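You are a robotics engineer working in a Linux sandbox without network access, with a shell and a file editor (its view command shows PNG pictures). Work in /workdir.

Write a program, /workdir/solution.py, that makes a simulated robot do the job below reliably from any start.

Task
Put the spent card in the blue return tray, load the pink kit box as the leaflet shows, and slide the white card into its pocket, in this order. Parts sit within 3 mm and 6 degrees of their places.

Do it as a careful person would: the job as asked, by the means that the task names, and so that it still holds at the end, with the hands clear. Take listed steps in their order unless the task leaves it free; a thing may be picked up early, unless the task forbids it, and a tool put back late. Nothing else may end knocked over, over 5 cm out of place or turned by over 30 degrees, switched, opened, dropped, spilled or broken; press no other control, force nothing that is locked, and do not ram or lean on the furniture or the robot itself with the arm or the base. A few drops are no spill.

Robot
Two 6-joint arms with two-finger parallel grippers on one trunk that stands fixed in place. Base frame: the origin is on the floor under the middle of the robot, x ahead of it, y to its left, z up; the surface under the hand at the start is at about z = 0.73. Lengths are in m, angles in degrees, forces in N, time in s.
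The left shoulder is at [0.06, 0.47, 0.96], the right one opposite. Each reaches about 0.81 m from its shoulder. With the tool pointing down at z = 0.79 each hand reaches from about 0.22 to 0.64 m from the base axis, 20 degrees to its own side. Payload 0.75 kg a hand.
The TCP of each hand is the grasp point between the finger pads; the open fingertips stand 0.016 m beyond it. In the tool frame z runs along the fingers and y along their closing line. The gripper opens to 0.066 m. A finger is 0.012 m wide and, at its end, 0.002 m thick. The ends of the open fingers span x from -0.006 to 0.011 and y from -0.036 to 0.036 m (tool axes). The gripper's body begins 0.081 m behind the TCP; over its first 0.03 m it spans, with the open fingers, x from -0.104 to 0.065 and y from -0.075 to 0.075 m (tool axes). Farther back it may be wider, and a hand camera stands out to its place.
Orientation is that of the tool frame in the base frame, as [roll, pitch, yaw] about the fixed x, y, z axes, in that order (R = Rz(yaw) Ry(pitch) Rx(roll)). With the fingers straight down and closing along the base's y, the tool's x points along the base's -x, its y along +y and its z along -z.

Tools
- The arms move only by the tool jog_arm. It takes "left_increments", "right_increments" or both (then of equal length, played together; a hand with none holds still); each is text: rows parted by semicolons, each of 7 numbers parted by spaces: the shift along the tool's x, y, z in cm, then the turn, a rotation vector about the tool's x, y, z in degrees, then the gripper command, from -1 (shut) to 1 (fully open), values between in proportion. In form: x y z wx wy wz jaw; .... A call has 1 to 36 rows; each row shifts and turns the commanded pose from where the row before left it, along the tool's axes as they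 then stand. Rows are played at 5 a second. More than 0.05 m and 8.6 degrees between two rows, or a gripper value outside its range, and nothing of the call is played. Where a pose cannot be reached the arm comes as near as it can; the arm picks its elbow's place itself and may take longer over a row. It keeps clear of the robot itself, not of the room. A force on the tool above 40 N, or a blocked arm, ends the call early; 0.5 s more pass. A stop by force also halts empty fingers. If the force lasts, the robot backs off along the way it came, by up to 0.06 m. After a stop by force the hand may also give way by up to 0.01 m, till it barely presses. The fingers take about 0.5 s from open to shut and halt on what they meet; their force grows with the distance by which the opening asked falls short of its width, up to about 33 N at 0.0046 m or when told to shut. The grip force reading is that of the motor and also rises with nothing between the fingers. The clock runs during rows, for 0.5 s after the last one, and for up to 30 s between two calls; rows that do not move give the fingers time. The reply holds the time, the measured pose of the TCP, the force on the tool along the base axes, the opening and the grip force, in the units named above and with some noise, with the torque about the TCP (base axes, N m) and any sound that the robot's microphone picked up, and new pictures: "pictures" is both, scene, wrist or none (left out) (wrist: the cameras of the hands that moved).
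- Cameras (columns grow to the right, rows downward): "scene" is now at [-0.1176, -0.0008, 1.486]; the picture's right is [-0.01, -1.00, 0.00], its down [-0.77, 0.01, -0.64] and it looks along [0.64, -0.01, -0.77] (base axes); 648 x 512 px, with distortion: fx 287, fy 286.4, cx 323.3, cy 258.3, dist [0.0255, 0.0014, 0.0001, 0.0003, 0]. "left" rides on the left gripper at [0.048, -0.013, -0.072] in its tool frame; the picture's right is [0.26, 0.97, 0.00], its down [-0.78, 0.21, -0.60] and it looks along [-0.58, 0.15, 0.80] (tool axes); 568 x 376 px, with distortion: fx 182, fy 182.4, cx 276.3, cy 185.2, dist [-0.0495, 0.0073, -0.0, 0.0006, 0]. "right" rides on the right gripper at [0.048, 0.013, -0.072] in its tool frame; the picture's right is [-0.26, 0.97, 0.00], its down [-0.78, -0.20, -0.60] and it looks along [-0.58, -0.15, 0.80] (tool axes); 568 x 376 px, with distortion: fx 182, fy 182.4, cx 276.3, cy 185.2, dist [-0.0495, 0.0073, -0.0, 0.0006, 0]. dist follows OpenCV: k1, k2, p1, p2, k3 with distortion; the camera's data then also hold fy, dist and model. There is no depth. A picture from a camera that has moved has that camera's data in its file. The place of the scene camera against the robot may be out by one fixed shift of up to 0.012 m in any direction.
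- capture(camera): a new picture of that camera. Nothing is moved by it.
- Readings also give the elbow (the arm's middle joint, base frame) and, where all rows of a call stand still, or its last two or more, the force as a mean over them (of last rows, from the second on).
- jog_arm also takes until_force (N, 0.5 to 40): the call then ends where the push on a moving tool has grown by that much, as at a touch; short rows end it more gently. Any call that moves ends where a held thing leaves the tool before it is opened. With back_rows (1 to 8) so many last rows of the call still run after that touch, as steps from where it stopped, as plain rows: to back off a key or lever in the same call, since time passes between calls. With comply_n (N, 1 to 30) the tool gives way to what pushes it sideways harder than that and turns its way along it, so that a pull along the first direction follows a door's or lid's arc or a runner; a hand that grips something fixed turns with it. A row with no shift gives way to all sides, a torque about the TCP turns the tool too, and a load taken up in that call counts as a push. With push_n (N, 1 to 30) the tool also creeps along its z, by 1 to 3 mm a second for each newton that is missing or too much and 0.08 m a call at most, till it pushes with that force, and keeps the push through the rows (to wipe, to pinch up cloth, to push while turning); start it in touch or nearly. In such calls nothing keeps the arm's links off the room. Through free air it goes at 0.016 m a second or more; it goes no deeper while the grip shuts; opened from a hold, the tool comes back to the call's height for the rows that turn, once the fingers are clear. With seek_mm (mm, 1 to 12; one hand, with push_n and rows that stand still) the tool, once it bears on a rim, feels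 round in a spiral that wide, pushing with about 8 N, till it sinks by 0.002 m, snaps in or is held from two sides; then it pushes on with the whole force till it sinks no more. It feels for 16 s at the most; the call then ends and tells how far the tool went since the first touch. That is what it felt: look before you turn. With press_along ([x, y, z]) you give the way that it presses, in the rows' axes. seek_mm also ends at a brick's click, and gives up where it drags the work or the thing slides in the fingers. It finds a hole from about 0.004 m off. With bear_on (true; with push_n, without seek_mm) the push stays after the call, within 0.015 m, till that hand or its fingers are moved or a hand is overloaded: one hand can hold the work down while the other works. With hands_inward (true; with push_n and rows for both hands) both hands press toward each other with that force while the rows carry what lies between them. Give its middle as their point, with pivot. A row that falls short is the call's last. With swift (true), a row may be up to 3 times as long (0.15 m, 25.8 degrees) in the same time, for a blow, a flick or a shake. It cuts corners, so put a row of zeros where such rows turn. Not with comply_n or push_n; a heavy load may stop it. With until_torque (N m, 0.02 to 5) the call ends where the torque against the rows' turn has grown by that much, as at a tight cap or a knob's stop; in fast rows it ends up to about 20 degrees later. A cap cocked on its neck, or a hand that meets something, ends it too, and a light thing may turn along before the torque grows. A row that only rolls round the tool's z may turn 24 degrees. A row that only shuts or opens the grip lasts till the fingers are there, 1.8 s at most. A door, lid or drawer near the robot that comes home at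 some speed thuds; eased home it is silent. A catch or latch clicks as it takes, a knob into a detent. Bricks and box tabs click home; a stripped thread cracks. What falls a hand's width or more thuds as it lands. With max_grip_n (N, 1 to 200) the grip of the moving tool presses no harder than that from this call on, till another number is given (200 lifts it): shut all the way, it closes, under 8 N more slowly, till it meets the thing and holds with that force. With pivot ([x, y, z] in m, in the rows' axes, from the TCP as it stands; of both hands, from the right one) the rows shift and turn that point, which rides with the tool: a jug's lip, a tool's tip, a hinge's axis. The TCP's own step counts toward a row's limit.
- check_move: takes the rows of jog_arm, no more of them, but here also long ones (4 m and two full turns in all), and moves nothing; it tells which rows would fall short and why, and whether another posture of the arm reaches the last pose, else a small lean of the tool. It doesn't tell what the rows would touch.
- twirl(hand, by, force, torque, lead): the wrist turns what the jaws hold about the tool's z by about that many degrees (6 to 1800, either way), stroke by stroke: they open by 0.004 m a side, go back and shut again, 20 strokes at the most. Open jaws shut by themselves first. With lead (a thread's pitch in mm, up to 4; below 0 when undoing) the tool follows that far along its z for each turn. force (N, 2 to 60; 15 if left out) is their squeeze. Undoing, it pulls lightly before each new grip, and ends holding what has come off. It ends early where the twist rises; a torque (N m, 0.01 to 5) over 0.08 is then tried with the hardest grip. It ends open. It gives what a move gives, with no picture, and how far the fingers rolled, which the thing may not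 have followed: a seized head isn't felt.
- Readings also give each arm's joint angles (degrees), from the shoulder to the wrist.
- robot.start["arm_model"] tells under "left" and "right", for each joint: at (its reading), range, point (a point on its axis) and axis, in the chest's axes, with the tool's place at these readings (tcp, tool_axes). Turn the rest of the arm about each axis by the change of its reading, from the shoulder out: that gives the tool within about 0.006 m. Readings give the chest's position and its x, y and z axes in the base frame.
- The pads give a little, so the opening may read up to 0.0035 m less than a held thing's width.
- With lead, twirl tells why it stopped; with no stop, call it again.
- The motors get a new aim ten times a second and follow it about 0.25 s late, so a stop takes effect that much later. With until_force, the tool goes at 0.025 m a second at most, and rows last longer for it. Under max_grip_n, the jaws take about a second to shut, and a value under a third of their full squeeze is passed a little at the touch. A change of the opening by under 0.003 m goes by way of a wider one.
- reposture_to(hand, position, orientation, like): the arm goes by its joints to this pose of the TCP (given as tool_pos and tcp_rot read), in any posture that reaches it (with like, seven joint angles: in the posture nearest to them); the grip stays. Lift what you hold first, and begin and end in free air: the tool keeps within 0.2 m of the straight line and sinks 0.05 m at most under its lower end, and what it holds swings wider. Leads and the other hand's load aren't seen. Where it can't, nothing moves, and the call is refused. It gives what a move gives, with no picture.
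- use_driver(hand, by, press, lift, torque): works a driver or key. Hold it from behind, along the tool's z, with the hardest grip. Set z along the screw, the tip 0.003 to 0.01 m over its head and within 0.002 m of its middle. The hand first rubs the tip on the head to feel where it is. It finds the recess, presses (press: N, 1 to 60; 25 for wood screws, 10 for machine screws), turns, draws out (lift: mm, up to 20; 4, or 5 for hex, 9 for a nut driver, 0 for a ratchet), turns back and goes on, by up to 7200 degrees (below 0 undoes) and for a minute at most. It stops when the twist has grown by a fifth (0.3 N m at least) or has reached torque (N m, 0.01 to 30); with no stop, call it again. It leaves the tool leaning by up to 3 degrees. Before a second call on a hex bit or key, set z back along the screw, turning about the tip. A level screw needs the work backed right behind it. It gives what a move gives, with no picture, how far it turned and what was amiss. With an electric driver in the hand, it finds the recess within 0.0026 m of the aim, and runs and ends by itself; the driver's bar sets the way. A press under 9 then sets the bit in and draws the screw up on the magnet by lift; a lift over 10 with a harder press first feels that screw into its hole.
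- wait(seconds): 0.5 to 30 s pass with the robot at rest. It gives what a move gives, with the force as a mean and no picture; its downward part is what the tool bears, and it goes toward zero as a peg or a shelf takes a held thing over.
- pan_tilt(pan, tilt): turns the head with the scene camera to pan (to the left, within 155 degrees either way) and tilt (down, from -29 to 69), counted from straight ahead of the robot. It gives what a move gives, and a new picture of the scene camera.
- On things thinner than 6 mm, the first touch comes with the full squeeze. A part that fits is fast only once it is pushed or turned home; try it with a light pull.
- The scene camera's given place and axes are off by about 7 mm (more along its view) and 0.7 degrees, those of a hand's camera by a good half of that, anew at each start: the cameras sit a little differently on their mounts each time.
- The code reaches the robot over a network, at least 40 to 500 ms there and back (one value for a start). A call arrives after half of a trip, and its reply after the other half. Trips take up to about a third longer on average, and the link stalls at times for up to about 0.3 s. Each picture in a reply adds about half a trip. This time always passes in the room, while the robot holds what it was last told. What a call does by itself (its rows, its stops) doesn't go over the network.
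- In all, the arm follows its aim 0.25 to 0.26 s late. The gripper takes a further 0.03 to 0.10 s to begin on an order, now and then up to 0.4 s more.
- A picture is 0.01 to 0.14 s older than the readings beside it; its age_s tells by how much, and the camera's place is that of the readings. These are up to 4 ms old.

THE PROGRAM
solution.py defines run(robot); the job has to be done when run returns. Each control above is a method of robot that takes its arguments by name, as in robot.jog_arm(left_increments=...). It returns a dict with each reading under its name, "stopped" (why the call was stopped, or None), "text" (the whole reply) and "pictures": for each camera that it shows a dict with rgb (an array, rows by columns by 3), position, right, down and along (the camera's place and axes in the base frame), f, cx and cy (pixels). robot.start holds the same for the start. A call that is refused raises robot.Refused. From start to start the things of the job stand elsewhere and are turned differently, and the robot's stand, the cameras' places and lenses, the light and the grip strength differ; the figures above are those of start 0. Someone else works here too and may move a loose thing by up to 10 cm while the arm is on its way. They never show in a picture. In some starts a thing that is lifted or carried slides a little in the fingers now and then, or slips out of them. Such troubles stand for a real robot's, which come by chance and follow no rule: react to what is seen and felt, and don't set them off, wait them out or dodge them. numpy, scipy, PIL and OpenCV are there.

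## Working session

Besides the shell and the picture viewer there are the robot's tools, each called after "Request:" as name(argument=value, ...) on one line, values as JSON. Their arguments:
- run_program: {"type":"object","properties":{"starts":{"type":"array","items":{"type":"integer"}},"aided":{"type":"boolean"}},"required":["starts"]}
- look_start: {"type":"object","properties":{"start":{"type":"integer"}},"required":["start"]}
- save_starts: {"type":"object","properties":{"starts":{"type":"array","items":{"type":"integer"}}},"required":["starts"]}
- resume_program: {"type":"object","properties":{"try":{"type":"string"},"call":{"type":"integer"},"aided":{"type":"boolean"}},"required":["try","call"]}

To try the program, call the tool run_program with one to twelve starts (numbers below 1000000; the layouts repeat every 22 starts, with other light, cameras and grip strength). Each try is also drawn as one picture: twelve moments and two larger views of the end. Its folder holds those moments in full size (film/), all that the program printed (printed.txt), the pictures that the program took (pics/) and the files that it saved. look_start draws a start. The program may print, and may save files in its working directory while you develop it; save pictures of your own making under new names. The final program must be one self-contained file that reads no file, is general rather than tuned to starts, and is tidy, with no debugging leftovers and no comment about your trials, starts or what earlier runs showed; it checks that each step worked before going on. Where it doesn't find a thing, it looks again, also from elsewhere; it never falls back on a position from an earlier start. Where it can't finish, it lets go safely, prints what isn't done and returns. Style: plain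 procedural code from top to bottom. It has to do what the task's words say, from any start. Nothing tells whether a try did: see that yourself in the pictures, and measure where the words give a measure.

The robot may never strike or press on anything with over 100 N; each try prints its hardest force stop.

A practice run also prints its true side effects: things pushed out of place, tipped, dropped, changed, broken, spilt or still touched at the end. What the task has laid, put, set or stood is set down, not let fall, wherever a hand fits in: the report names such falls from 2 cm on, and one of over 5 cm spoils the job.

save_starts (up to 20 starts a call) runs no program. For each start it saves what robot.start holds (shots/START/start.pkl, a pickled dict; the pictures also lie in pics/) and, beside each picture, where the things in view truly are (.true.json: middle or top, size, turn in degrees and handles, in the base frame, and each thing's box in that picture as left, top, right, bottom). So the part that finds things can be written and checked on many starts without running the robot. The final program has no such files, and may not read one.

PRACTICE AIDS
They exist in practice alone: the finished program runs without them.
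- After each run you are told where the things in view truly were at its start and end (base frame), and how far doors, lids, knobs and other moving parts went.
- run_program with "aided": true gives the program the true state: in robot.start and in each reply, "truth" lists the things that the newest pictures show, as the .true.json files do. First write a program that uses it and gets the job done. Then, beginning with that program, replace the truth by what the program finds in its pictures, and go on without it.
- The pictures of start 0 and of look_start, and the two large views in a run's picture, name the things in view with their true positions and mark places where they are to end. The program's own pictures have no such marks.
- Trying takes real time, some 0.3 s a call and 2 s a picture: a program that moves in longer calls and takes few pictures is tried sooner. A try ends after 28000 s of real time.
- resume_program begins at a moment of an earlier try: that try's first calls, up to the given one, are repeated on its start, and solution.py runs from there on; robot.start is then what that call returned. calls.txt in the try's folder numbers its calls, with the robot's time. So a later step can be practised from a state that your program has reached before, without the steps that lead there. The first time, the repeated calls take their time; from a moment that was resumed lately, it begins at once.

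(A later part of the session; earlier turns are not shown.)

```bash
cd /workdir && cat src/30_motion.py
```

```text
# ---------------------------------------------------------------- things and clearance

# A thing's own frame is at the middle of its foot. Plates are long in x and thin in y.
SIZES = {"pin": (0.03, 0.03, 0.05), "stopper": (0.031, 0.027, 0.034), "bump stop": (0.04, 0.04, 0.046),
         "divider": (0.262, 0.003, 0.096), "spent card": (0.21, 0.001, 0.074), "white card": (0.21, 0.001, 0.074),
         "tray": (0.235, 0.11, 0.045), "stand": (0.17, 0.15, 0.03)}
COUNTS = {"pin": 3, "stopper": 3, "bump stop": 2, "divider": 2, "spent card": 1, "white card": 1}
# The parts are stacks of round pieces: radius, foot, top. A stopper's first piece is a hexagon.
PIECES = {"pin": [(0.015, 0, 0.007), (0.01, 0.007, 0.05)], "stopper": [(0.0135, 0, 0.012), (0.0118, 0.012, 0.034)],
          "bump stop": [(0.02, 0, 0.03), (0.004, 0.03, 0.046)]}


def size_of(thing):
    return np.array(SIZES[thing["kind"]])


def pose_of(thing):
    return tool_of(thing["hand"]) @ thing["pose"] if thing["at"] == "hand" else thing["pose"]


def middle_of(thing):
    return apply(pose_of(thing), size_of(thing) * (0, 0, 0.5))


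def at_box(thing):
    return (np.abs(middle_of(thing)[:2]) < np.array(OUTER) + 0.01).all()


def count_of(kind):
    return sum(thing["kind"] == kind for thing in things)


def the(kind):
    return next(thing for thing in things if thing["kind"] == kind)


def add(kind, pose):
    things.append(dict(kind=kind, pose=pose, at="rest"))
    return things[-1]


def lose(thing):
    """Strike a thing that is no longer where it was, and note where to begin the search for it."""
    world["lost at"] = middle_of(thing)
    things[:] = [t for t in things if t is not thing]
    for arm in arms.values():
        if arm["held"] is thing:
            arm["held"] = None


def corners(size):
    return np.array(list(itertools.product((-0.5, 0.5), (-0.5, 0.5), (0, 1)))) * size


def skin(low, high, step=0.012):
    """Points all over the faces of a block."""
    grid = np.array(list(itertools.product(*[np.linspace(a, b, int(np.ceil((b - a) / step)) + 1) for a, b in zip(low, high)])))
    return grid[(np.isclose(grid, low) | np.isclose(grid, high)).any(1)]


def block(low, high, pose=SAME):
    low, high = np.array(low, float), np.array(high, float)
    return inverse(pose @ shift(*(low + high) / 2)), (high - low) / 2


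BODY_BLOCKS = [((-0.02, -0.074, -0.1), (0.02, 0.074, -0.08)), ((-0.03, -0.035, -0.1), (0.032, 0.035, -0.085)),
               ((-0.04, -0.02, -0.135), (0.015, 0.02, -0.1)), ((-0.11, -0.022, -0.137), (-0.04, 0.022, -0.096))]
BODY = np.vstack([skin(*b) for b in BODY_BLOCKS])
WRIST = skin((-0.025, -0.033, -0.035), (0.07, 0.033, 0.035), 0.02)
FORE = np.vstack([skin((-0.11, -0.033, -0.035), (0, 0.033, 0.03), 0.025), skin((-0.3, -0.02, -0.02), (-0.11, 0.02, 0.02), 0.04)])
UPPER = skin((-0.04, -0.05, 0), (0.09, 0.05, 0.34), 1)
LENS = skin((-0.009, -0.009, -0.018), (0.009, 0.009, 0), 0.009)
FINGER = np.array([(x, y, z) for z in np.r_[0.016:-0.076:-0.0065] for x in
                   np.linspace(np.interp(-z, (-0.016, 0.055, 0.076), (-0.002, -0.027, -0.02)),
                               np.interp(-z, (-0.016, 0.035, 0.05, 0.062, 0.076), (0.009, 0.018, 0.03, 0.023, 0.02)), 3)
                   for y in (np.interp(-z, (-0.016, 0.06), (0, 0.006)), np.interp(-z, (-0.016, 0.035), (0.002, 0.0235)))])


def stacked(blocks):
    return np.array([b[0] for b in blocks]), np.array([b[1] for b in blocks])


def box_walls():
    return [block(*b, half) for half in (np.eye(4), turn("z", 180)) for b in (
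        ((INNER[0], -OUTER[1], 0), (OUTER[0], OUTER[1], RIM)), ((-OUTER[0], RIM_INNER[1], 0), (OUTER[0], OUTER[1], RIM)),
        ((-OUTER[0], INNER[1], 0), (OUTER[0], OUTER[1], RIM - 0.012)))]


def fixtures():
    """The table with what may stand on it unseen, the box on its track, the leaflet and the robot's own plate."""
    return box_walls() + [
        block((-1, -2, -1), (1, 2, world["unseen"])), block((-0.195, -0.215, 0), (0.2, 0.215, 0.042)),
        block((-0.17, -0.205, 0), (0.17, 0.205, 0.07)), block((-0.14, -0.19, 0), (0.14, 0.19, FOAM)),
        block((-0.16, -0.114, 0.133), (-0.148, 0.114, 0.182)), block((0.19, -0.23, 0), (0.5, 0.23, 0.6)),
        block((-1, -1, 0), (0.182, 1, 0.872), world["base"])]


def blocks_of(thing, pose):
    x, y, z = size_of(thing) * (0.5, 0.5, 1)
    if thing["kind"] == "tray":
        return [block(*b, pose @ half) for half in (np.eye(4), turn("z", 180))
                for b in (((x - 0.006, -y, 0), (x, y, z)), ((-x, y - 0.006, 0), (x, y, z)))]
    if thing["kind"] in NESTS:
        return [block((-0.9 * r, -0.9 * r, low), (0.9 * r, 0.9 * r, high), pose) for r, low, high in PIECES[thing["kind"]]]
    return [block((-x, -y, 0), (x, y, z), pose)]


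def arm_blocks(hand):
    tool, frames = true_chain(hand, arms[hand]["q"])
    return [block(*b, tool) for b in BODY_BLOCKS] + [
        block((-0.03, -0.057, -0.08), (0.065, 0.057, 0.016), tool), block(WRIST.min(0), WRIST.max(0), frames[4]),
        block(FORE.min(0), FORE.max(0), frames[3])]


def obstacles(hand, but=()):
    """All that an arm and what it holds must keep clear of; with no hand named, all but the arms."""
    blocks = fixtures() + (arm_blocks(OTHER[hand]) if hand else [])
    for thing in things:
        if not (hand and thing is arms[hand]["held"]) and not any(thing is t for t in but):
            blocks += blocks_of(thing, pose_of(thing))
    return stacked(blocks)


def distance(points, blocks, most=0.06):
    """The least distance between points and blocks, up to a limit; below zero where they overlap."""
    frames, halves = blocks
    points = np.ascontiguousarray(points.T)
    low, high = points.min(1), points.max(1)
    away = np.abs(frames[:, :3, :3] @ (low + high) / 2 + frames[:, :3, 3]) - halves
    near = (away - np.abs(frames[:, :3, :3]) @ (high - low) / 2).max(1) < most
    if not near.any():
        return most
    gap = np.abs(frames[near, :3, :3] @ points + frames[near, :3, 3:]) - halves[near, :, None]
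    deepest = gap.max(1).min()
    return deepest if deepest < 0 else min(np.sqrt(np.square(np.maximum(gap, 0)).sum(1).min()), most)


def clearance(hand, q, width, blocks, load=None, nimble=1, least=0.06):
    """How near the arm comes to the blocks at these joint readings, if nearer than least.

    load are points that ride with the tool; the fingers' distance counts nimble times.
    """
    if q is None:
        return -1.0
    tool, frames = true_chain(hand, q)
    finger = FINGER + [0, width / 2, 0]
    groups = [apply(tool, np.vstack([finger, finger * [1, -1, 1]])),
              apply(tool, np.vstack([BODY, apply(mount_of(hand), LENS)])),
              np.vstack([apply(frames[4], WRIST), apply(frames[3], FORE)])]
    for points, factor in zip(groups + ([] if load is None else [apply(tool, load)]), (nimble, 1, 1, 1)):
        least = min(least, distance(points, blocks, least / factor) * factor)
        if least < 0:
            break
    return least


def load_of(hand):
    held = arms[hand]["held"]
    if held is None:
        return None
    x, y, z = size_of(held) * (0.5, 0.5, 1)
    return apply(held["pose"], skin((-x, -y, 0), (x, y, z)))


# ---------------------------------------------------------------- moving

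MOST_LAG = np.array([0.4, 1.2, 1.0, 0.7, 0.6, 0.7]) * DEG


def lag_of(hand, q):
    """How far friction and weight keep each joint off its command, after a turn forward and after a turn back."""
    held = arms[hand]["held"]
    reach = UPPER_ARM[0] * np.cos(q[1]) + UPPER_ARM[2] * np.sin(q[1]) + FOREARM * np.sin(q[1] + q[2])
    load = 0.25 * (held is not None and "card" not in held["kind"])
    usual = [[-0.1, 2.8 * reach - 0.85 + load, -0.2, -0.1, 0.1, -0.1], [0.1, 5.6 * reach + load, 0.45, 0.1, 0.45, 0.1]]
    return np.array(usual) * DEG + arms[hand]["lag"]


def heed(reply):
    """Keep a move's readings, and strike what has slipped out of a hand."""
    note(reply)
    for hand in HANDS:
        if f"({hand} hand): the held thing left" in (reply["stopped"] or "") and arms[hand]["held"] is not None:
            lose(arms[hand]["held"])
    return reply


def reset_command(hand):
    """Rows count from the commanded pose, which no reading tells; so command the pose in which the arm rests as it is."""
    arm, robot = arms[hand], world["robot"]
    arm["command"] = pose = chain(hand, arm["q"] - lag_of(hand, arm["q"]).mean(0))[0]
    angles = [np.arctan2(pose[2, 1], pose[2, 2]) / DEG, np.arcsin(-pose[2, 0]) / DEG, yaw_of(pose)]
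    try:
        reply = heed(robot.reposture_to(hand=hand, position=pose[:3, 3].tolist(), orientation=np.array(angles).tolist(), like=arm["joints"]))
        arm["unsure"] = bool(reply["stopped"])
    except robot.Refused:
        arm["unsure"] = True
    #DBG dbg('  reset', hand, arm["unsure"])
    if arm["unsure"]:
        arm["command"] = chain(hand, arm["q"])[0]


def play(hand, commands, rest=0):
    """Send the arm through these joint commands."""
    arm, rows = arms[hand], []
    pose = arm["command"]
    for q in commands:
        goal = chain(hand, q)[0]
        step = untwist(inverse(pose) @ goal)
        count = int(max(np.linalg.norm(step[:3]) / 0.045, np.linalg.norm(step[3:]) / (8 * DEG))) + 1
        for k in range(count):
            after = blend(pose, goal, 1 / (count - k))
            rows.append(untwist(inverse(pose) @ after) * np.repeat([100, 1 / DEG], 3))
            pose = after
    rows += [np.zeros(6)] * rest
    for k in range(0, len(rows), 36):
        text = "; ".join(" ".join(f"{v:.5f}" for v in (*row, arm["jaw"])) for row in rows[k:k + 36])
        reply = heed(world["robot"].jog_arm(**{hand + "_increments": text}))
        arm["unsure"] |= "out of reach" in reply["text"]
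        if reply["stopped"]:
            for each in arms.values():
                each["unsure"] = True
            raise Trouble(f"the {hand} arm {reply['stopped']}")
    arm["command"] = pose


def straying(hand, q, off):
    """How far the joints have strayed together, judged by how far the elbow is off.

    The straighter the arm, the more they can do so while the tool stays where it is.
    """
    axes = joint_twists(chain(hand, q)[1], np.zeros(3))[3:]
    together = np.r_[0, -0.5, 1, np.linalg.lstsq(axes[:, 3:], -0.5 * axes[:, 2], rcond=0.1)[0]]
    return together * off / (1 + 7 * np.sin(q[2] / 2 - 5.6 * DEG) ** 2)


def follow(hand, path, rest=0):
    """Go through these joint readings. Each joint trails its command, so that leads by as much; what is left over is learned."""
    arm = arms[hand]
    if arm["unsure"]:
        reset_command(hand)
    command, last, commands, way = solve_joints(hand, arm["command"]), arm["q"], [], np.zeros(6)
    command = last if np.isnan(command).any() else command
    astray = straying(hand, last, last[2] - command[2] - lag_of(hand, last)[:, 2].mean())
    command = command + astray
    for q in path:
        moving = np.abs(q - last) > 0.07 * DEG
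        way = np.where(moving, np.sign(q - last), way)
        command = np.where(moving, q - np.where(way > 0, *lag_of(hand, q)), command)
        command[2] = max(command[2], JOINT_LOW[2] + DEG)
        last = np.where(moving, q, last)
        commands.append(command if way[2] else command - astray)
    play(hand, commands, rest)
    shares = np.where([way > 0, way < 0], [0.6, 0.8, 0.7, 0.6, 0.6, 0.6], [0.45, 0.1, 0.35, 0.45, 0.45, 0.45])
    miss = arm["q"] - last - straying(hand, last, arm["q"][2] - last[2])
    arm["lag"] = np.clip(arm["lag"] + shares * miss * (way != 0), -MOST_LAG, MOST_LAG)


def straight(hand, start, goal, step):
    """The joint readings along a straight line of the tool, or None if it leaves the arm's range."""
    move = untwist(inverse(start) @ goal)
    count = int(max(np.linalg.norm(move[:3]) / step, np.linalg.norm(move[3:]) / (step * 200 * DEG))) + 1
    path = [joints_for(hand, within_reach(hand, blend(start, goal, (k + 1) / count), REACH + 0.002)) for k in range(count)]
    return None if any(q is None for q in path) else path


def glide(hand, goal, step=0.008, rest=1):
    """Move the tool along a straight line, by so much a row."""
    path = straight(hand, tool_of(hand), goal, step)
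    if path is None:
        raise Trouble(f"the {hand} arm does not reach")
    follow(hand, path, rest)


def steer(hand, goal, points):
    """Take these points of the tool a short way to where the goal has them.

    Waist and elbow move in jerks, so they keep still and the wrist makes up for them, if that tilts the tool but little.
    """
    start, free = arms[hand]["q"], [1, 3, 4, 5]
    q, weights = start.copy(), np.r_[np.tile([1, 1, 0.4], len(points)), [0.01] * 3]
    for _ in range(3):
        tool, frames = true_chain(hand, q)
        now = apply(tool, points)
        slope = np.vstack([joint_twists(frames, point)[:3] for point in now] + [joint_twists(frames, now[0])[3:]])
        miss = np.r_[(apply(goal, points) - now).ravel(), untwist(goal @ inverse(tool))[3:]]
        q[free] += np.linalg.lstsq(slope[:, free] * weights[:, None], miss * weights, rcond=None)[0]
    far = np.linalg.norm(apply(goal, points) - apply(tool_of(hand), points), axis=1).max() > 0.03
    tilted = np.linalg.norm(miss[-3:]) > (3.5 if len(points) == 1 else 1.5) * DEG
    #DBG dbg('    steer', 'far' * int(far), 'tilt %.1f' % (np.linalg.norm(miss[-3:]) / DEG), 'el %.0f' % (q[2] / DEG))
    if far or tilted or np.abs(miss * weights).max() > 0.0008 or (q < JOINT_LOW).any() or (q > JOINT_HIGH).any():
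        glide(hand, goal, 0.005)
    else:
        follow(hand, sweep(start, q, 0.005), rest=1)


def miss_of(hand, goal, points):
    return apply(tool_of(hand), points) - apply(goal, points)


def settle(hand, goal, points, tolerance):
    """Correct the pose till these points of the tool are within the tolerance of where they should be; height matters less.

    Gives how far off they are left. Being held up by something is not learned as friction.
    """
    lag = arms[hand]["lag"]
    for tries in range(4):
        #DBG dbg('    settle', miss_of(hand, goal, points).ravel() * 1e3)
        miss = np.linalg.norm(miss_of(hand, goal, points) * [1, 1, 0.3], axis=1).max()
        if miss < tolerance * (1 + 0.25 * tries) or tries == 3:
            break
        steer(hand, goal, points)
    miss = np.abs(miss_of(hand, goal, points)).max()
    if miss > 0.003:
        arms[hand]["lag"] = lag
    return miss


def descend(hand, goal, points):
    """Lower the tool slowly toward a pose where it may meet something."""
    lag = arms[hand]["lag"]
    for _ in range(2):
        steer(hand, goal, points)
        if miss_of(hand, goal, points)[:, 2].max() < 0.002:
            return
    arms[hand]["lag"] = lag


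def rise(hand, height):
    """Lift the tool straight up."""
    goal = shift(0, 0, height) @ tool_of(hand)
    for _ in range(3):
        if goal[2, 3] - tool_of(hand)[2, 3] > 0.008:
            glide(hand, goal)


def span(a, b):
    """Roughly how far the hand's parts move between two postures."""
    return np.linalg.norm((b - a) * (0.65, 0.65, 0.5, 0.2, 0.22, 0.16), axis=-1)


def sweep(a, b, step=0.04):
    count = int(span(a, b) / step) + 1
    return [a + (b - a) * (k + 1) / count for k in range(count)]


def ways_out(hand, pose):
    """Postures a little way back and up from a pose."""
    found = []
    for back, up in itertools.product((0, 0.03, 0.07), (0, 0.015, 0.04, 0.08, 0.13, 0.2)):
        q = joints_for(hand, within_reach(hand, shift(0, 0, up) @ pose @ shift(0, 0, -back), REACH - 0.002))
        if q is not None and q[4] > 14 * DEG and back + up:
            found.append(q)
    return found


def route(hand, end, blocks, margin):
    """The shortest way to a posture through a roadmap, with this margin wherever the two ends leave room for it."""
    arm = arms[hand]
    load, width = load_of(hand), max(arm["width"], (arm["jaw"] + 1) / 2 * OPEN)
    ends = np.array([arm["q"], end])
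    room = np.array([clearance(hand, q, width, blocks, load) for q in ends])

    def spare(q):
        gap = clearance(hand, q, width, blocks, load)
        return gap if gap >= min(margin, *(room * 0.7 - 0.001 - 0.3 * np.maximum(-room, 0) + 0.1 * span(ends, q))) else None

    def walk(a, b):
        if any(spare(a + (b - a) * share) is None for share in (0.5, 0.25, 0.75)):
            return None
        share, path, length = 0, [a], span(a, b) + 1e-9
        while share < 1:
            gap = spare(path[-1])
            if gap is None:
                return None
            share = min(share + np.clip(min(gap, 0.015 + span(ends, path[-1]).min() / 2), 0.01, 0.045) / length, 1)
            path.append(a + (b - a) * share)
        return path[1:]

    shares = DICE.random((70, 1)) + DICE.normal(size=(70, 6)) * 0.25
    aloft = ends[0] + np.clip(shares, 0, 1) * (ends[1] - ends[0]) + DICE.normal(size=(70, 6)) * 10 * DEG
    aloft[:, 1] -= DICE.random(70) * 55 * DEG
    aloft[:, 2] += DICE.random(70) * 35 * DEG
    nodes = ways_out(hand, tool_of(hand)) + ways_out(hand, true_chain(hand, end)[0]) + list(np.clip(aloft, JOINT_LOW + 10 * DEG, JOINT_HIGH - 5 * DEG))
    nodes = np.array(list(ends) + [q for q in nodes if spare(q) is not None])
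    # A load is best carried low and over the table.
    x, _, z = np.array([true_chain(hand, q)[0][:3, 3] for q in nodes]).T
    risk = (load is not None) * (np.clip((-0.19 - x) / 0.04, 0, 2) + 5 * np.maximum(z - 0.25, 0))
    cost, legs = span(nodes[:, None], nodes) * (1 + risk + risk[:, None]) + 0.01, {}
    for _ in range(600):
        after = dijkstra(cost, indices=1, return_predecessors=True)[1]
        if after[0] < 0:
            break
        a, path = 0, []
        while a != 1:
            b = after[a]
            if (a, b) not in legs:
                legs[a, b] = walk(nodes[a], nodes[b])
            if legs[a, b] is None:
                cost[a, b] = cost[b, a] = np.inf
                break
            a, path = b, path + legs[a, b]
        else:
            return path
    return None


def travel(hand, goal, but=()):
    """Go to a pose by a way that keeps well clear of everything."""
    end = joints_for(hand, goal)
    if end is None:
        raise Trouble(f"the {hand} arm does not reach")
    arms[hand]["lag"] = arms[hand]["lag"] * 0.7
    for margin in (0.028, 0.018, 0.01):
        path = route(hand, end, obstacles(hand, but), margin)
        if path is not None:
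            return follow(hand, path, rest=2)
    raise Trouble(f"the {hand} arm finds no clear way")


def grip(hand, width, rest=4):
    """Open or shut the fingers to this width."""
    arms[hand]["jaw"] = float(np.clip(2 * width / OPEN - 1, -1, 1))
    play(hand, [], rest)


def home_pose(hand):
    return world["base"] @ shift(0.33, 0.5 * SIDE[hand], 1.08) @ pointing(0, 0)


def go_home(hand):
    if np.linalg.norm(tool_of(hand)[:3, 3] - home_pose(hand)[:3, 3]) > 0.03:
        travel(hand, home_pose(hand))


def get_ready():
    """Clear the head's view, find the box, and calibrate both arms on it."""
    for hand in HANDS:
        follow(hand, sweep(arms[hand]["q"], joints_for(hand, home_pose(hand))), rest=1)
    find_box()
    for hand in HANDS:
        s, seen, fingers = SIDE[hand], 0, 0
        for x, y, z, swing, tilt, roll in ((-0.1, 0.08, 0.29, 0, 0, 0), (-0.12, 0.12, 0.28, 0, -12, 50),
                                           (-0.16, 0.02, 0.28, -35, 22, -25), (-0.05, 0.08, 0.27, 35, 25, 20),
                                           (-0.02, 0.03, 0.26, 0, 40, 0), (-0.1, 0.16, 0.27, 10, 5, -45)):
            pose = shift(x, s * y, z) @ pointing(heading_to(hand, (x, s * y)) + s * swing, tilt) @ turn("z", s * roll)
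            travel(hand, within_reach(hand, pose, 0.59))
            view = hand_view(hand)
            if fingers < 2:
                fingers += sight_fingers(hand, view)
                view["pose"] = tool_of(hand) @ mount_of(hand)
            seen += sight_box(hand, view, rough=seen < 3)
        if seen < 4 or not fingers:
            raise Trouble(f"the {hand} camera does not make out the box")
        arms[hand]["settled"] = True
        calibrate(hand)
        go_home(hand)
```

```bash
cd /workdir && cat src/60_steps.py
```

```text
# ---------------------------------------------------------------- taking and putting

NUDGES = [(0, 0), (0, 0), (0.0015, 0), (-0.0015, 0), (0, 0.0015), (0, -0.0015)]
CARD_LEAN, CARD_FOOT = 30, 0.038


def feet_of(thing):
    """The points by which a thing's place is judged: the middle of a part's foot, the lower corners of a plate."""
    return np.zeros((1, 3)) if thing["kind"] in NESTS else np.array([[0.5, 0, 0], [-0.5, 0, 0]]) * size_of(thing)


def check_hold(hand, helpers=()):
    """Measure how the thing sits in the fingers. A hand's own camera sees a plate edge on, so the head's helps."""
    thing = arms[hand]["held"]
    cameras = [hand, *helpers] + ["scene"] * (thing["kind"] not in NESTS)
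    views, pads = [look(camera) for camera in cameras], inverse(thing["pose"]) @ shift(*PAD)
    for slide in (1, 3):
        if locate(thing, views, spread_of((3.5 * slide, 0.7, 3.5 * slide), (1, 3 * slide, 1.5), pads)):
            return views
    raise Trouble(f"the {thing['kind']} does not show in the {hand} hand")


def open_and_withdraw(hand, grasp):
    grip(hand, grasp["opening"])
    glide(hand, within_reach(hand, drawn_back(tool_of(hand), grasp["back"])))


def close_in(thing, grasp, tool):
    """Bring the open fingers round a thing, aiming anew after each look. Gives False if it is far from where it was."""
    hand, planned, views = grasp["hand"], pose_of(thing), []
    grip(hand, grasp["opening"], rest=0)
    travel(hand, drawn_back(tool, grasp["back"]))
    for back, mm in [(grasp["back"] - 0.012, 6), (0, 2)] + [(0, 2)] * (thing["at"] == "hand"):
        if thing["at"] == "hand":
            check_hold(thing["hand"], [hand])
        else:
            views.append(look(hand))
            if not locate_at_rest(thing, views, mm):
                lose(thing)
                raise Trouble(f"the {thing['kind']} is not where it was")
        moved = untwist(inverse(planned) @ pose_of(thing))
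        if back and (np.linalg.norm(moved[:3]) > 0.012 or np.linalg.norm(moved[3:]) > 7 * DEG):
            return False
        goal = drawn_back(pose_of(thing) @ inverse(planned) @ tool, back)
        glide(hand, goal)
    if settle(hand, goal, PAD[None], 0.0015) > 0.006:
        open_and_withdraw(hand, grasp)
        raise Trouble(f"the {hand} hand does not get round the {thing['kind']}")
    return True


def take(thing, grasp, tool):
    """Grip a thing where it rests, or out of the other hand."""
    hand, giver = grasp["hand"], thing["hand"] if thing["at"] == "hand" else None
    if not giver:
        go_home(OTHER[hand])
    if not close_in(thing, grasp, tool):
        return
    grip(hand, 0)
    least = -1 if "card" in thing["kind"] else max(grasp["width"] - 0.0045, 0.4 * grasp["width"])
    gripped = least < arms[hand]["width"] < grasp["width"] + (0.008 if thing["kind"] == "stopper" else 0.003)
    if gripped and giver:
        check_hold(giver, [hand])
        x, _, z = apply(inverse(pose_of(thing)) @ tool_of(hand), PAD) - size_of(thing) * (0, 0, 0.5)
        gripped = (np.abs([x, z]) < size_of(thing)[[0, 2]] / 2 - 0.003).all()
    if not gripped:
        open_and_withdraw(hand, grasp)
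        raise Trouble(f"the {hand} hand missed the {thing['kind']}")
    held, pinched, given = inverse(tool_of(hand)) @ pose_of(thing), apply(inverse(grasp["pose"]), PAD), dict(thing)
    if thing["kind"] not in NESTS:
        held = held @ turn("x", np.arctan(held[1, 2] / held[1, 1]) / DEG)
    thing.update(grasp, at="hand", pose=shift(0, -apply(held, pinched)[1], 0) @ held)
    arms[hand]["held"] = thing
    if giver:
        arms[giver]["held"] = None
        open_and_withdraw(giver, given)
        go_home(giver)
    else:
        thing["origin"] = place_of(given)
        rise(hand, thing["origin"]["lift"])
    views = check_hold(hand)
    askew = thing["kind"] in NESTS and np.linalg.norm((apply(inverse(thing["pose"]), PAD) - pinched)[:2]) > 0.0065
    if askew or (in_stand(given) and not locate_stand(views[:1], 4)):
        put(hand, thing["origin"], thing["origin"]["pose"] @ inverse(thing["pose"]))
        raise Trouble(f"the {thing['kind']} slid to the edge of the fingers" if askew else "the stand came along")


def way_in(kind, place):
    """The stages of the last stretch.

    Each is a shift from where the thing is let go, how closely that is to be held, and whether it may have caught on the way.
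    """
    if place["at"] == "rest":
        return [((0, 0, 0.01 if kind in NESTS else 0.03), 0.002, False), ((0, 0, -0.002), None, False)]
    if kind in NESTS:
        stages, last = [(0, FOAM - NEST_FLOOR[kind] + 0.007, 0.0012, False)], (0, 0, -0.001)
    elif kind == "divider":
        stages, last = [(0, 0.122, 0.002, False), (0, 0.11, 0.001, False), (0, 0.085, None, True), (0, 0.04, 0.0012, False),
                        (0, 0.018, None, True)], (0, 0, 0.001)
    else:
        stages, last = [(-0.006, 0.058, 0.002, False), (-0.006, 0.05, 0.001, False), (0.0015, 0.042, 0.0012, True),
                        (0.002, 0.028, None, True)], (0.001, 0, 0)
    return [((x, 0, z - place["short"]), *rest) for x, z, *rest in stages if z > place["short"] + 0.004] + [(last, None, True)]


def aim(thing, pose):
    """The tool's pose that has the held thing in this pose, and the points to steer by."""
    return pose @ inverse(thing["pose"]), apply(thing["pose"], feet_of(thing))


def eased(thing, pose, tool):
    """The pose, leaning a little as the part has come to lean in the fingers, so that the tool can stay as planned."""
    swing = np.cross(pose[:3, 2], (tool @ thing["pose"])[:3, 2]) * (thing["kind"] in NESTS)
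    return pose @ twist(np.r_[0, 0, 0, unit(swing) @ pose[:3, :3] * min(np.linalg.norm(swing), 2.5 * DEG)])


def call_helper(hand, kind, point):
    """Have the other hand's camera watch a point. Gives the cameras that now help."""
    reach, lean = (0.17, 15) if kind in NESTS else (0.26, 45)
    return [OTHER[hand]] * len(look_at(OTHER[hand], point, reach, 0, lean))


def lower(hand, tool, end, stages, helpers):
    """Bring the held thing down stage by stage, measuring at each. Where it catches, go back up and aim anew, with help."""
    thing, k, snags = arms[hand]["held"], 0, 0

    def back_out():
        rise(hand, end[2, 3] + stages[0][0][2] + 0.014 - apply(pose_of(thing), feet_of(thing))[:, 2].min())

    def measure(offset):
        check_hold(hand, helpers)
        goal, feet = aim(thing, shift(*NUDGES[snags], 0) @ shift(*offset) @ eased(thing, end, tool))
        if angle_between(goal, tool) > 10 or np.linalg.norm(to_wrist(hand, goal)) > REACH + 0.012:
            back_out()
            raise Trouble(f"the {thing['kind']} has turned in the fingers")
        return goal, feet

    measure(stages[0][0])
    while k < len(stages):
        offset, tolerance, may_catch = stages[k]
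        descend(hand, *aim(thing, shift(*NUDGES[snags], 0) @ shift(*offset) @ eased(thing, end, tool)))
        #DBG dbg('  stage', k, miss_of(hand, *aim(thing, shift(*offset) @ end)).ravel() * 1e3, _LOG[-1].get(hand + '_contact_force'), 'el %.0f' % (arms[hand]['q'][2] / DEG), 'lag', arms[hand]['lag'][:, 1:3].T.ravel() / DEG)
        goal, feet = measure(offset)
        if may_catch and miss_of(hand, goal, feet)[:, 2].max() > 0.004:
            #DBG dbg('  SNAG', miss_of(hand, goal, feet).ravel() * 1e3)
            snags, k = snags + 1, max(j for j in range(k) if not stages[j][2])
            if snags == len(NUDGES):
                back_out()
                raise Trouble(f"the {thing['kind']} does not go in")
            if not helpers:
                back_out()
                helpers += call_helper(hand, thing["kind"], apply(end, (0, 0, 0.025)))
                check_hold(hand, helpers)
                k = 0
            continue
        if tolerance:
            settle(hand, goal, feet, tolerance)
        k += 1


def measure_seat(thing, seat, views):
    """Measure a thing that has been let go at its seat. Gives how far it is off, as a share of what is allowed."""
    fits = [(match_any_spin(views, thing["kind"], seat, spread_of(mm, degrees), screens(thing)), doubt) for mm, degrees, doubt in (
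        ((1, 1, 3), (1.5, 1.5, 0.5), 0), ((1.5, 1.5, 3), (7, 7, 2), 0.02), ((6, 6, 8), (9, 9, 3), 0.1))]
    found = max(fits, key=lambda f: f[0]["clear"] - f[1])[0]
    #DBG dbg('  seat', thing["kind"], len(views), [(fmt(inverse(seat) @ f["pose"]), '%.2f' % f["clear"]) for f, _ in fits])
    if found["clear"] < CLEAR:
        return np.inf
    thing["pose"], miss = found["pose"], inverse(seat) @ found["pose"]
    feet = apply(miss, feet_of(thing)) - feet_of(thing)
    return max(feet[:, 2].max() / (0.003 if thing["kind"] in NESTS else 0.004), np.abs(feet[:, :2]).max() / 0.006,
               lean_of(miss) / 6, abs(yaw_of(miss)) / 4.5 * (thing["kind"] == "stopper"))


def check_seat(hand, thing, goal, helpers):
    """See that a thing sits in its place; in doubt, look from both sides."""
    kind = thing["kind"]
    seat = goal["pose"] @ turn("z", round(yaw_of(inverse(goal["pose"]) @ thing["pose"]) / SYMMETRY[kind]) * SYMMETRY[kind])
    views = [look(camera) for camera in [hand, *helpers]]
    off = measure_seat(thing, seat, views)
    if off > 0.7:
        for each, lean in ((hand, 30), (OTHER[hand], 15)):
            views += look_at(each, apply(seat, size_of(thing) * (0, 0, 0.5)), 0.15 if kind in NESTS else 0.24, 0, lean)
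        off = measure_seat(thing, seat, views)
    if off == np.inf:
        lose(thing)
    if off > 1:
        raise Trouble(f"the {kind} is not seated")
    thing["at"], goal["thing"] = "goal", thing


def hover(hand, place, tool):
    """Carry the held thing over the place, with some room for it to slide in the fingers if the arm reaches that high.

    For a part, the arm is not stretched more than it has to be at the place itself.
    """
    reach = REACH - 0.001
    if arms[hand]["held"]["kind"] in NESTS:
        reach = np.clip(np.linalg.norm(to_wrist(hand, tool)), 0.585, reach)
    poses = [within_reach(hand, shift(0, 0, place["lift"] + room) @ tool, reach) for room in (0.014, 0.007, 0)]
    travel(hand, next((pose for pose in poses if joints_for(hand, pose) is not None), poses[-1]))


def put(hand, place, tool, goal=None):
    """Set the held thing down at a place on its way to the goal, let go, and see how it sits."""
    thing, helpers = arms[hand]["held"], []
    kind, end = thing["kind"], tool @ thing["pose"]
    hover(hand, place, tool)
    if kind not in NESTS and place["at"] == "goal":
        helpers = call_helper(hand, kind, (*end[:2, 3], 0.19))
    lower(hand, tool, end, way_in(kind, place), helpers)
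    arms[hand]["held"] = None
    thing.update(at="rest", pose=end)
    open_and_withdraw(hand, thing)
    if place["at"] == "goal":
        check_seat(hand, thing, goal, helpers)


def set_aside(hand):
    """Put down what a hand still holds: where it came from, on a free spot, or else gently on what is below it."""
    thing = arms[hand]["held"]
    for place in [thing["origin"]] + spots_for(thing["kind"], False):
        tool = best_tool(thing, place, obstacles(None, [thing]), True)[1]
        if place["at"] == "rest" and tool is not None and thing["kind"] != "spent card" and attempt(put, hand, place, tool):
            return
    if arms[hand]["held"] is thing:
        blocks, drop = obstacles(hand), 0
        while clearance(hand, joints_for(hand, shift(0, 0, -drop) @ tool_of(hand)), OPEN / 2, blocks, load_of(hand)) > 0.004:
            drop += 0.004
        attempt(glide, hand, shift(0, 0, -drop) @ tool_of(hand), 0.004)
        thing.update(pose=pose_of(thing), at="rest")
        arms[hand]["held"] = None
        open_and_withdraw(hand, thing)


def tray_place():
    """Where the spent card is set on its edge: along the tray's far side, leaning toward the robot."""
    tray = the("tray")["pose"]
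    outward = turn("z", heading_to("right", tray[:3, 3]))[:3, 0]
    tray = tray @ turn("z", 0 if tray[:3, 1] @ outward > 0 else 180)
    return dict(pose=tray @ shift(0, CARD_FOOT, 0.003) @ turn("x", CARD_LEAN), lift=0.07, tray=tray)


def lay_card(hand, place, tool, goal):
    """Set the card's lower edge on the tray's floor and let the card sink down on one finger."""
    card, tray = arms[hand]["held"], the("tray")
    hover(hand, place, tool)
    if not locate(tray, [look(hand)], resting_spread(tray, 6)):
        lose(tray)
        raise Trouble("the tray is not where it was")
    place.update(tray_place())
    ends = [place["pose"] @ turn("x", place["lean"]) @ turn("z", spin) for spin in (0, 180)]
    end = max(ends, key=lambda pose: pose[:3, 0] @ pose_of(card)[:3, 0])
    for height in (0.05, 0.008):
        check_hold(hand)
        tool, feet = aim(card, end)
        glide(hand, shift(0, 0, height) @ tool, 0.005)
        settle(hand, shift(0, 0, height) @ tool, feet, 0.0015 + height / 20)
    descend(hand, tool, feet)
    card.update(pose=place["tray"] @ shift(0, CARD_FOOT, 0.004) @ turn("x", 90), at="goal")
    arms[hand]["held"] = None
    grip(hand, 0.03)
    tool = inverse(place["tray"]) @ tool
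    tips = apply(tool, [(PAD[0], y, 0.015) for y in (0.015, -0.015)])
    about_tip = turn("x", -place["lean"]) @ shift(*tips[tips[:, 2].argmin()] * (0, -1, -1)) @ tool
    for y, z in ((-0.021, 0.029), (-0.034, 0.039)):
        glide(hand, place["tray"] @ shift(0, y, z) @ about_tip, 0.003)
        #DBG look(hand)
    rise(hand, 0.06)
    views = look_at(hand, place["tray"][:3, 3], 0.2)
    inside = apply(place["tray"], skin((-0.095, -0.025, 0.005), (0.095, 0.025, 0.005)))
    #DBG dbg('  yellow', share_of(views, "yellow", inside))
    if share_of(views, "yellow", inside) < 0.35:
        lose(card)
        raise Trouble("the spent card does not lie in the tray")
    goal["thing"] = card
```

```bash
cd /workdir && cat src/70_run.py && cat src/50_grasps.py
```

```text
# ---------------------------------------------------------------- the job

def goals_in_order():
    """What goes where, in the leaflet's order; far nests before near ones."""
    goals = [dict(kind="spent card")]
    goals += [dict(kind=kind, pose=shift(x, y, NEST_FLOOR[kind]), lift=FOAM - NEST_FLOOR[kind] + 0.012)
              for kind in NESTS for x, y in NESTS[kind]]
    goals += [dict(kind="divider", pose=shift(0, y, SLOT_FLOOR), lift=0.124) for y in SLOTS[::-1]]
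    goals.append(dict(kind="white card", pose=shift(*POCKET) @ turn("y", -3) @ turn("z", 90), lift=0.06))
    return [dict(goal, at="goal", thing=None) for goal in goals]


def find_missing(goal):
    """Look for what has been lost from sight."""
    for kind in NESTS:
        while count_of(kind) < COUNTS[kind]:
            search_part(kind)
            #DBG tell(kind)
    if goal["kind"] == "spent card":
        survey_blue("tray", "right", find_tray)
        goal.update(tray_place())
    if count_of(goal["kind"]) < COUNTS[goal["kind"]]:
        search_plate(goal["kind"])


def choice_for(kind):
    """The things of a kind to go on with: the one in a hand, else one that is in the way in the box, else any."""
    waiting = [thing for thing in things if thing["kind"] == kind and thing["at"] != "goal"]
    return [t for t in waiting if t["at"] == "hand"] or [t for t in waiting if at_box(t)] or waiting


def advance(goal):
    """Do the next step toward a goal: take a thing, pass it on, or put it down."""
    find_missing(goal)
    kind, choice = goal["kind"], choice_for(goal["kind"])
    fallen = any(lean_of(pose_of(thing)) > 12 for thing in choice)
    leg = (not fallen and plan(choice, goal, False)) or plan(choice, goal, True) or plan(choice, goal, True, slack=True)
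    if not leg:
        raise Trouble(f"no hand can bring the {kind} to its place")
    thing, grasp, tool, place = leg
    #DBG dbg('PLAN', kind, fmt(pose_of(thing)), '%.1f' % world['merit'], grasp['hand'], 'carry' if grasp is thing else 'take', apply(inverse(grasp['pose']), PAD) * 1e3, fmt(tool), '->', place['at'], fmt(place['pose']))
    if grasp is not thing:
        take(thing, grasp, tool)
    elif place["at"] == "hand":
        hover(thing["hand"], place, tool)
        check_hold(thing["hand"])
    elif kind == "spent card":
        lay_card(thing["hand"], place, tool, goal)
    else:
        put(thing["hand"], place, tool, goal)
    #DBG if goal["thing"]: tell(kind)


def take_stock():
    """After a setback, see whether the hands still hold what they held."""
    world["unseen"] = 0
    for hand in HANDS:
        if arms[hand]["held"] is not None:
            attempt(grip, hand, 0, 2)
        if arms[hand]["held"] is not None and not attempt(check_hold, hand) and arms[hand]["width"] < 0.0008:
            lose(arms[hand]["held"])


def start_afresh(kind):
    """A part that gives the same trouble twice may not be as it was thought to be; so put it down and find it anew."""
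    thing = choice_for(kind)[0]
    if thing["at"] == "hand":
        set_aside(thing["hand"])
    elif at_box(thing):
        return
    lose(thing)


def achieve(goal):
    """Work toward a goal till it is reached or too much has gone wrong."""
    kind = goal["kind"]
    world.update(setbacks=0, troubles=[])
    for _ in range(40):
        if not attempt(advance, goal):
            #DBG dbg('SETBACK', next(r['t'] for r in reversed(_LOG) if r.get('t'))); tell(goal["kind"])
            world["setbacks"] += 1
            again = world["troubles"][-2:-1] == world["troubles"][-1:]
            take_stock()
            if again and kind in NESTS and count_of(kind) == COUNTS[kind]:
                world["troubles"].clear()
                attempt(start_afresh, kind)
        if goal["thing"] is not None:
            return
        if world["setbacks"] == 9:
            break
    raise DeadEnd(f"the {kind} does not get to its place")


def survey():
    survey_blue("stand", "left", find_stand)
    survey_blue("tray", "right", find_tray)
    survey_parts()
    #DBG [dbg(t['kind'], fmt(t['pose'])) for t in things]


def run(robot):
    goals = goals_in_order()
    begin(robot)
    add("spent card", IN_POCKET)
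    try:
        for step in (get_ready, survey):
            if not attempt(step) and not attempt(step):
                raise DeadEnd("the things of the job cannot be made out")
        for goal in goals:
            achieve(goal)
    except DeadEnd as end:
        print(f"Giving up: {end}.")
    world["unseen"] = 0
    for hand in HANDS:
        if arms[hand]["held"] is not None:
            attempt(set_aside, hand)
        attempt(go_home, hand)
    undone = [goal["kind"] for goal in goals if goal["thing"] is None]
    print(f"Not in place: {', '.join(undone)}." if undone else "The job is done.")
# ---------------------------------------------------------------- choosing grasps

# Where each kind is gripped: along it, how high, its width there, and what speaks against that place.
HOLDS = {"pin": [(0, 0.027, 0.02, 0), (0, 0.034, 0.02, 2), (0, 0.042, 0.02, 8)],
         "stopper": [(0, 0.0245, 0.024, 0), (0, 0.028, 0.024, 5)],
         "bump stop": [(0, 0.026, 0.04, 0), (0, 0.042, 0.008, 7)],
         "divider": [(-x, z, 0.003, 40 * x + cost) for x in (0, 0.03, 0.055, 0.075, 0.095, 0.11) for z, cost in ((0.066, 0), (0.08, 5))],
         "spent card": [(-x, z, 0.001, 25 * x + cost) for x in (0, 0.03, 0.06, 0.08, 0.095) for z, cost in ((0.059, 0), (0.065, 5))]}
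HOLDS["white card"] = HOLDS["spent card"]
TILTS = (0, 8, 16, 24, 32, 39, 46, 53, 59, 65, 72, -16, -32)
SIDE_TILTS = (46, 53, 60, 75, 90, 105, 120, 135, 150)
SYMMETRY = {"pin": 10, "bump stop": 10, "stopper": 60, "divider": 180, "spent card": 180, "white card": 180}
LIFTS = {"pin": 0.022, "stopper": 0.022, "bump stop": 0.022, "divider": 0.05, "white card": 0.05, "spent card": 0.06}
LYING = {"pin": 96.6, "stopper": 94, "bump stop": 90}
SPINS = np.array([turn("z", spin) for spin in range(360)])
# Where the hand does not fit in, a thing that has entered its place is let go short of the bottom: how much, and at what cost.
SHORT = {"pin": {0: 0, 0.006: 3}, "stopper": {0: 0, 0.004: 4}, "bump stop": {0: 0, 0.003: 4, 0.006: 14},
         "divider": {0: 0, 0.008: 3, 0.016: 6}, "white card": {0: 0, 0.012: 3}}
NO_GOOD, DETOUR = -100, 8


def grasps_of(kind, fallen):
    """All the ways to hold that kind, each with the thing's pose in the tool's frame. After a setback, others get a turn."""
    spare = 0.042 if fallen and kind not in NESTS else 0.018
    ways = [(shift(x, 0, z) @ pointing(0, tilt) @ shift(*-PAD), width, spare, cost + (tilt / 40) ** 2 + (tilt < 0))
            for x, z, width, cost in HOLDS[kind] for tilt in TILTS if kind in ("pin", "bump stop") or tilt >= 0]
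    shallow = shift(*-PAD) @ shift(0, 0, -0.0035)
    if kind in NESTS:
        _, z, width, cost = HOLDS[kind][-1]
        ways += [(shift(0, 0, z) @ pointing(0, tilt) @ shallow, width, 0.018, cost + 6) for tilt in (50, 53, 55, 57, 60)]
    if fallen and kind in NESTS:
        (_, z, width, _), length = HOLDS[kind][0], SIZES[kind][2]
        ways += [(shift(0, 0, z - 0.003 * (tilt > 60)) @ pointing(0, s * tilt) @ shallow, width, 0.012, 2.5)
                 for tilt in SIDE_TILTS for s in (1, -1)]
        ways += [(shift(0, 0, length / 2) @ turn("x", s) @ pointing(0, 0) @ shallow, length, 0.012, 5) for s in (90, -90)]
    grasps, solid = [], stacked(blocks_of(dict(kind=kind), np.eye(4)))
    for hand, (tool, width, spare, cost) in itertools.product(HANDS, ways):
        if distance(apply(tool, np.vstack([BODY, apply(mount_of(hand), LENS)])), solid, 0.01) > 0.003:
            back = next(b for b in np.r_[0.035:0.2:0.005] if distance(apply(tool, FINGER * [1, 0, 1] - [0, 0, b]), solid) > 0.014)
            grasps += [dict(hand=hand, kind=kind, pose=inverse(turn("z", spin) @ tool), width=width, opening=width + spare,
                            back=back, cost=cost + DICE.random() * world["setbacks"])
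                       for spin in (range(0, 60, 10) if kind == "stopper" else (0,))]
    return sorted(grasps, key=lambda grasp: grasp["cost"])


def comfort(q):
    """How well the arm can steer in this posture, and how far it is from its joints' limits: zero at best."""
    a = q.T / DEG
    cramped = np.maximum([(42 - a[2]) / 8, (30 - a[2]) / 2, (30 - a[4]) / 7, (a[4] - 100) / 8, (a[1] - 61) / 3], 0)
    return -np.square(cramped).sum(0) - (a[3] / 110) ** 4 - (a[5] / 125) ** 4 - (a[3] / 150) ** 2 - (a[5] / 150) ** 2


def drawn_back(tools, way):
    """Tool poses drawn back by so much, partly along the fingers and partly upward."""
    direction = unit((tools[..., 2, :3] - [0, 0, 1]) * [1, 0, 1])
    out = tools.copy()
    out[..., :3, 3] += way * (tools[..., :3, :3] @ direction[..., None])[..., 0]
    return out


def best_tool(grasp, place, blocks, slack):
    """The merit of the best tool pose that has the thing at the place, and that pose. The ways up and back count too.

    With slack, a pose will do that is very close to the blocks or leaves no room above.
    """
    hand = grasp["hand"]
    if place["at"] == "hand":
        others_half = block((-1, -0.5, 0), (1, 0.008, 1), shift(0, place["pose"][1, 3], 0) @ turn("z", 90 - 90 * SIDE[hand]))
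        blocks = stacked(list(zip(*blocks)) + [others_half])
    tools = place["pose"] @ SPINS[::SYMMETRY[grasp["kind"]]] @ inverse(grasp["pose"])
    q, reached = postures(hand, np.array([tools, shift(0, 0, place["lift"] * (not slack)) @ tools, drawn_back(tools, grasp["back"])]))
    ease = np.where(reached.all(0) & (tools[:, 2, 2] < 0.1), np.minimum(comfort(q[0]), comfort(q[1])), NO_GOOD)
    best, least = (NO_GOOD / 2, None), -0.004 if slack else 0.0025
    for k in np.argsort(-ease):
        if ease[k] <= best[0]:
            break
        gap = 0.012
        for posture in q[:, k]:
            if gap > least:
                gap = clearance(hand, posture, grasp["opening"], blocks, None, 2.5, gap)
        merit = ease[k] - ((0.012 - gap) * 330) ** 2
        if gap > least and merit > best[0]:
            best = merit, tools[k]
    return best if best[1] is not None else (NO_GOOD, None)


def place_of(thing):
    if thing["at"] == "hand":
        return dict(pose=pose_of(thing), lift=0, at="hand", giver=thing["hand"])
    over_rim = (RIM + 0.012 - thing["pose"][2, 3]) * (thing["kind"] not in NESTS and at_box(thing))
    return dict(pose=thing["pose"], lift=max(LIFTS[thing["kind"]], over_rim), at=thing["at"])


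def lying(kind, heading):
    return turn("z", heading) @ turn("y", LYING[kind]) @ turn("z", 30)


def attitudes_of(kind):
    """The ways in which a part may come to rest: upright, on its side, and on its head."""
    headlong = [turn("z", heading) @ turn("y", 135) for heading in range(0, 360, 30)] if kind == "bump stop" else [turn("x", 180)]
    return [SAME] + [lying(kind, heading) for heading in range(0, 360, 15)] + headlong


def resting(kind, attitude, point):
    """The pose of a part in this attitude with its middle over the point and its lowest edge at the point's level."""
    lowest = min(z * attitude[2, 2] - radius * np.sin(lean_of(attitude) * DEG) for radius, *ends in PIECES[kind] for z in ends)
    return shift(*(point - np.r_[attitude[:2, 2] * SIZES[kind][2] / 2, lowest])) @ attitude


def meeting_pose():
    return world["base"] @ shift(0.35, 0, 1.0) @ turn("z", 90)


def spots_for(kind, fallen):
    """Where a thing may change hands or be gripped anew: the air for plates, else free places on the insert or the table.

    Places near the table's edge count for less.
    """
    if kind not in NESTS:
        return [dict(pose=meeting_pose(), lift=0, at="hand", giver=hand, cost=0) for hand in HANDS]
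    points = [(x, y, 0.003) for x in (-0.065, -0.125) for y in (-0.33, -0.4)] + [(-0.23, y, 0) for y in (-0.35, -0.43, -0.51)]
    points += [(-0.228, y, 0) for y in (0, 0.06, -0.06, 0.12, -0.12, 0.18, -0.18, -0.26, 0.28)]
    points += [(x, y, FOAM) for x in (-0.035, 0.035, -0.07, 0) for y in SLOTS]
    taken = [middle_of(t)[:2] for t in things if t["at"] == "rest"]
    points = [np.array(p) for p in points if all(np.linalg.norm(p[:2] - other) > 0.06 for other in taken)]
    poses = [shift(*p) for p in points]
    if fallen:
        poses += [resting(kind, lying(kind, heading), p) for p in points[:1] + [p for p in points if abs(p[1]) < 0.07][:2]
                  for heading in range(0, 360, 60)]
    return [dict(pose=pose, lift=0.025, at="rest", cost=4 * (pose[0, 3] < -0.18)) for pose in poses]


def ends_at(goal, held):
    """The poses in which a thing may be let go at the goal. At the end of its reach, a hand may lean it its way."""
    if goal["kind"] == "spent card":
        return [dict(goal, pose=goal["pose"] @ turn("x", lean), lean=lean, cost=0.6 * lean) for lean in (0, 5, 10)]
    ends = [dict(goal, pose=shift(0, 0, short) @ goal["pose"], lift=goal["lift"] - short, short=short, cost=cost)
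            for short, cost in SHORT[goal["kind"]].items()]
    hands, leans = ([held["hand"]], (2, 4, 7)) if held else (HANDS, (4,))
    for end, hand, lean in itertools.product(ends * (goal["kind"] in NESTS), hands, leans):
        heading = turn("z", heading_to(hand, goal["pose"][:3, 3]))
        ends.append(dict(end, pose=end["pose"] @ heading @ turn("y", -lean) @ heading.T, giver=hand, cost=end["cost"] + lean))
    return ends


def plan(choice, goal, fallen, slack=False):
    """The first leg of the best way to the goal for one of these things, or None.

    It gives the thing, the grasp, the tool's pose and where the leg ends. For a thing that is best carried on
    as it is held, the grasp is the thing itself and the pose is that at the leg's end.
    """
    kind, held = goal["kind"], choice[0] if choice[0]["at"] == "hand" else None
    goals = ends_at(goal, held)
    # Where the hand does not fit over a plate, the closing fingers may lean it over in its slot.
    leans = (0, 13, -13) if fallen and kind not in NESTS and not held else (0,)
    places = [dict(place_of(thing), pose=pose_of(thing) @ turn("x", lean)) for lean in leans for thing in choice]
    choice, places = choice * len(leans), places + goals + spots_for(kind, fallen)
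    blocks = [obstacles(None, [thing]) for thing in choice] + [obstacles(None, [held])] * len(places)
    grasps, memo = grasps_of(kind, fallen), {}
    offered = held and np.linalg.norm(pose_of(held)[:3, 3] - meeting_pose()[:3, 3]) < 0.04

    def tool_at(g, p):
        if (g, p) not in memo:
            memo[g, p] = best_tool(grasps[g], places[p], blocks[p], slack)
        return memo[g, p]

    def leg(a, b, least):
        best = least, None, None
        if held and a == 0 and places[b].get("giver", held["hand"]) == held["hand"]:
            merit, tool = best_tool(held, places[b], blocks[b], True)
            if merit > least:
                best = merit, held, tool
        for g, grasp in enumerate(grasps if a or offered or not held else []):
            if -grasp["cost"] <= best[0]:
                break
            if (places[a].get("giver") != grasp["hand"] and places[b].get("giver", grasp["hand"]) == grasp["hand"]
                    and tool_at(g, b)[0] - grasp["cost"] > best[0]):
                merit = tool_at(g, a)[0] + tool_at(g, b)[0] - grasp["cost"]
                if merit > best[0]:
                    best = merit, grasp, tool_at(g, a)[1]
        return best

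    worth, waiting = np.full(len(places), NO_GOOD * 0.9), list(range(len(choice), len(places)))
    worth[len(choice):][:len(goals)], best = [DETOUR - end["cost"] for end in goals], (NO_GOOD * 0.9, None)
    while waiting:
        b = max(waiting, key=lambda p: worth[p])
        waiting.remove(b)
        for a in range(len(choice)):
            merit, grasp, tool = leg(a, b, best[0] + 0.3 - worth[b] + DETOUR)
            if grasp is not None:
                best = worth[b] - DETOUR + merit, (choice[a], grasp, tool, places[b])
        for a in (p for p in waiting if places[p]["at"] != "goal"):
            onward = worth[b] - DETOUR - places[a]["cost"]
            merit, grasp, _ = leg(a, b, max(worth[a], best[0] + DETOUR + 1) - onward)
            if grasp is not None:
                worth[a] = onward + merit
                #DBG places[a]['next'] = grasp, places[b]
    #DBG world['merit'] = best[0]
    return best[1]
```

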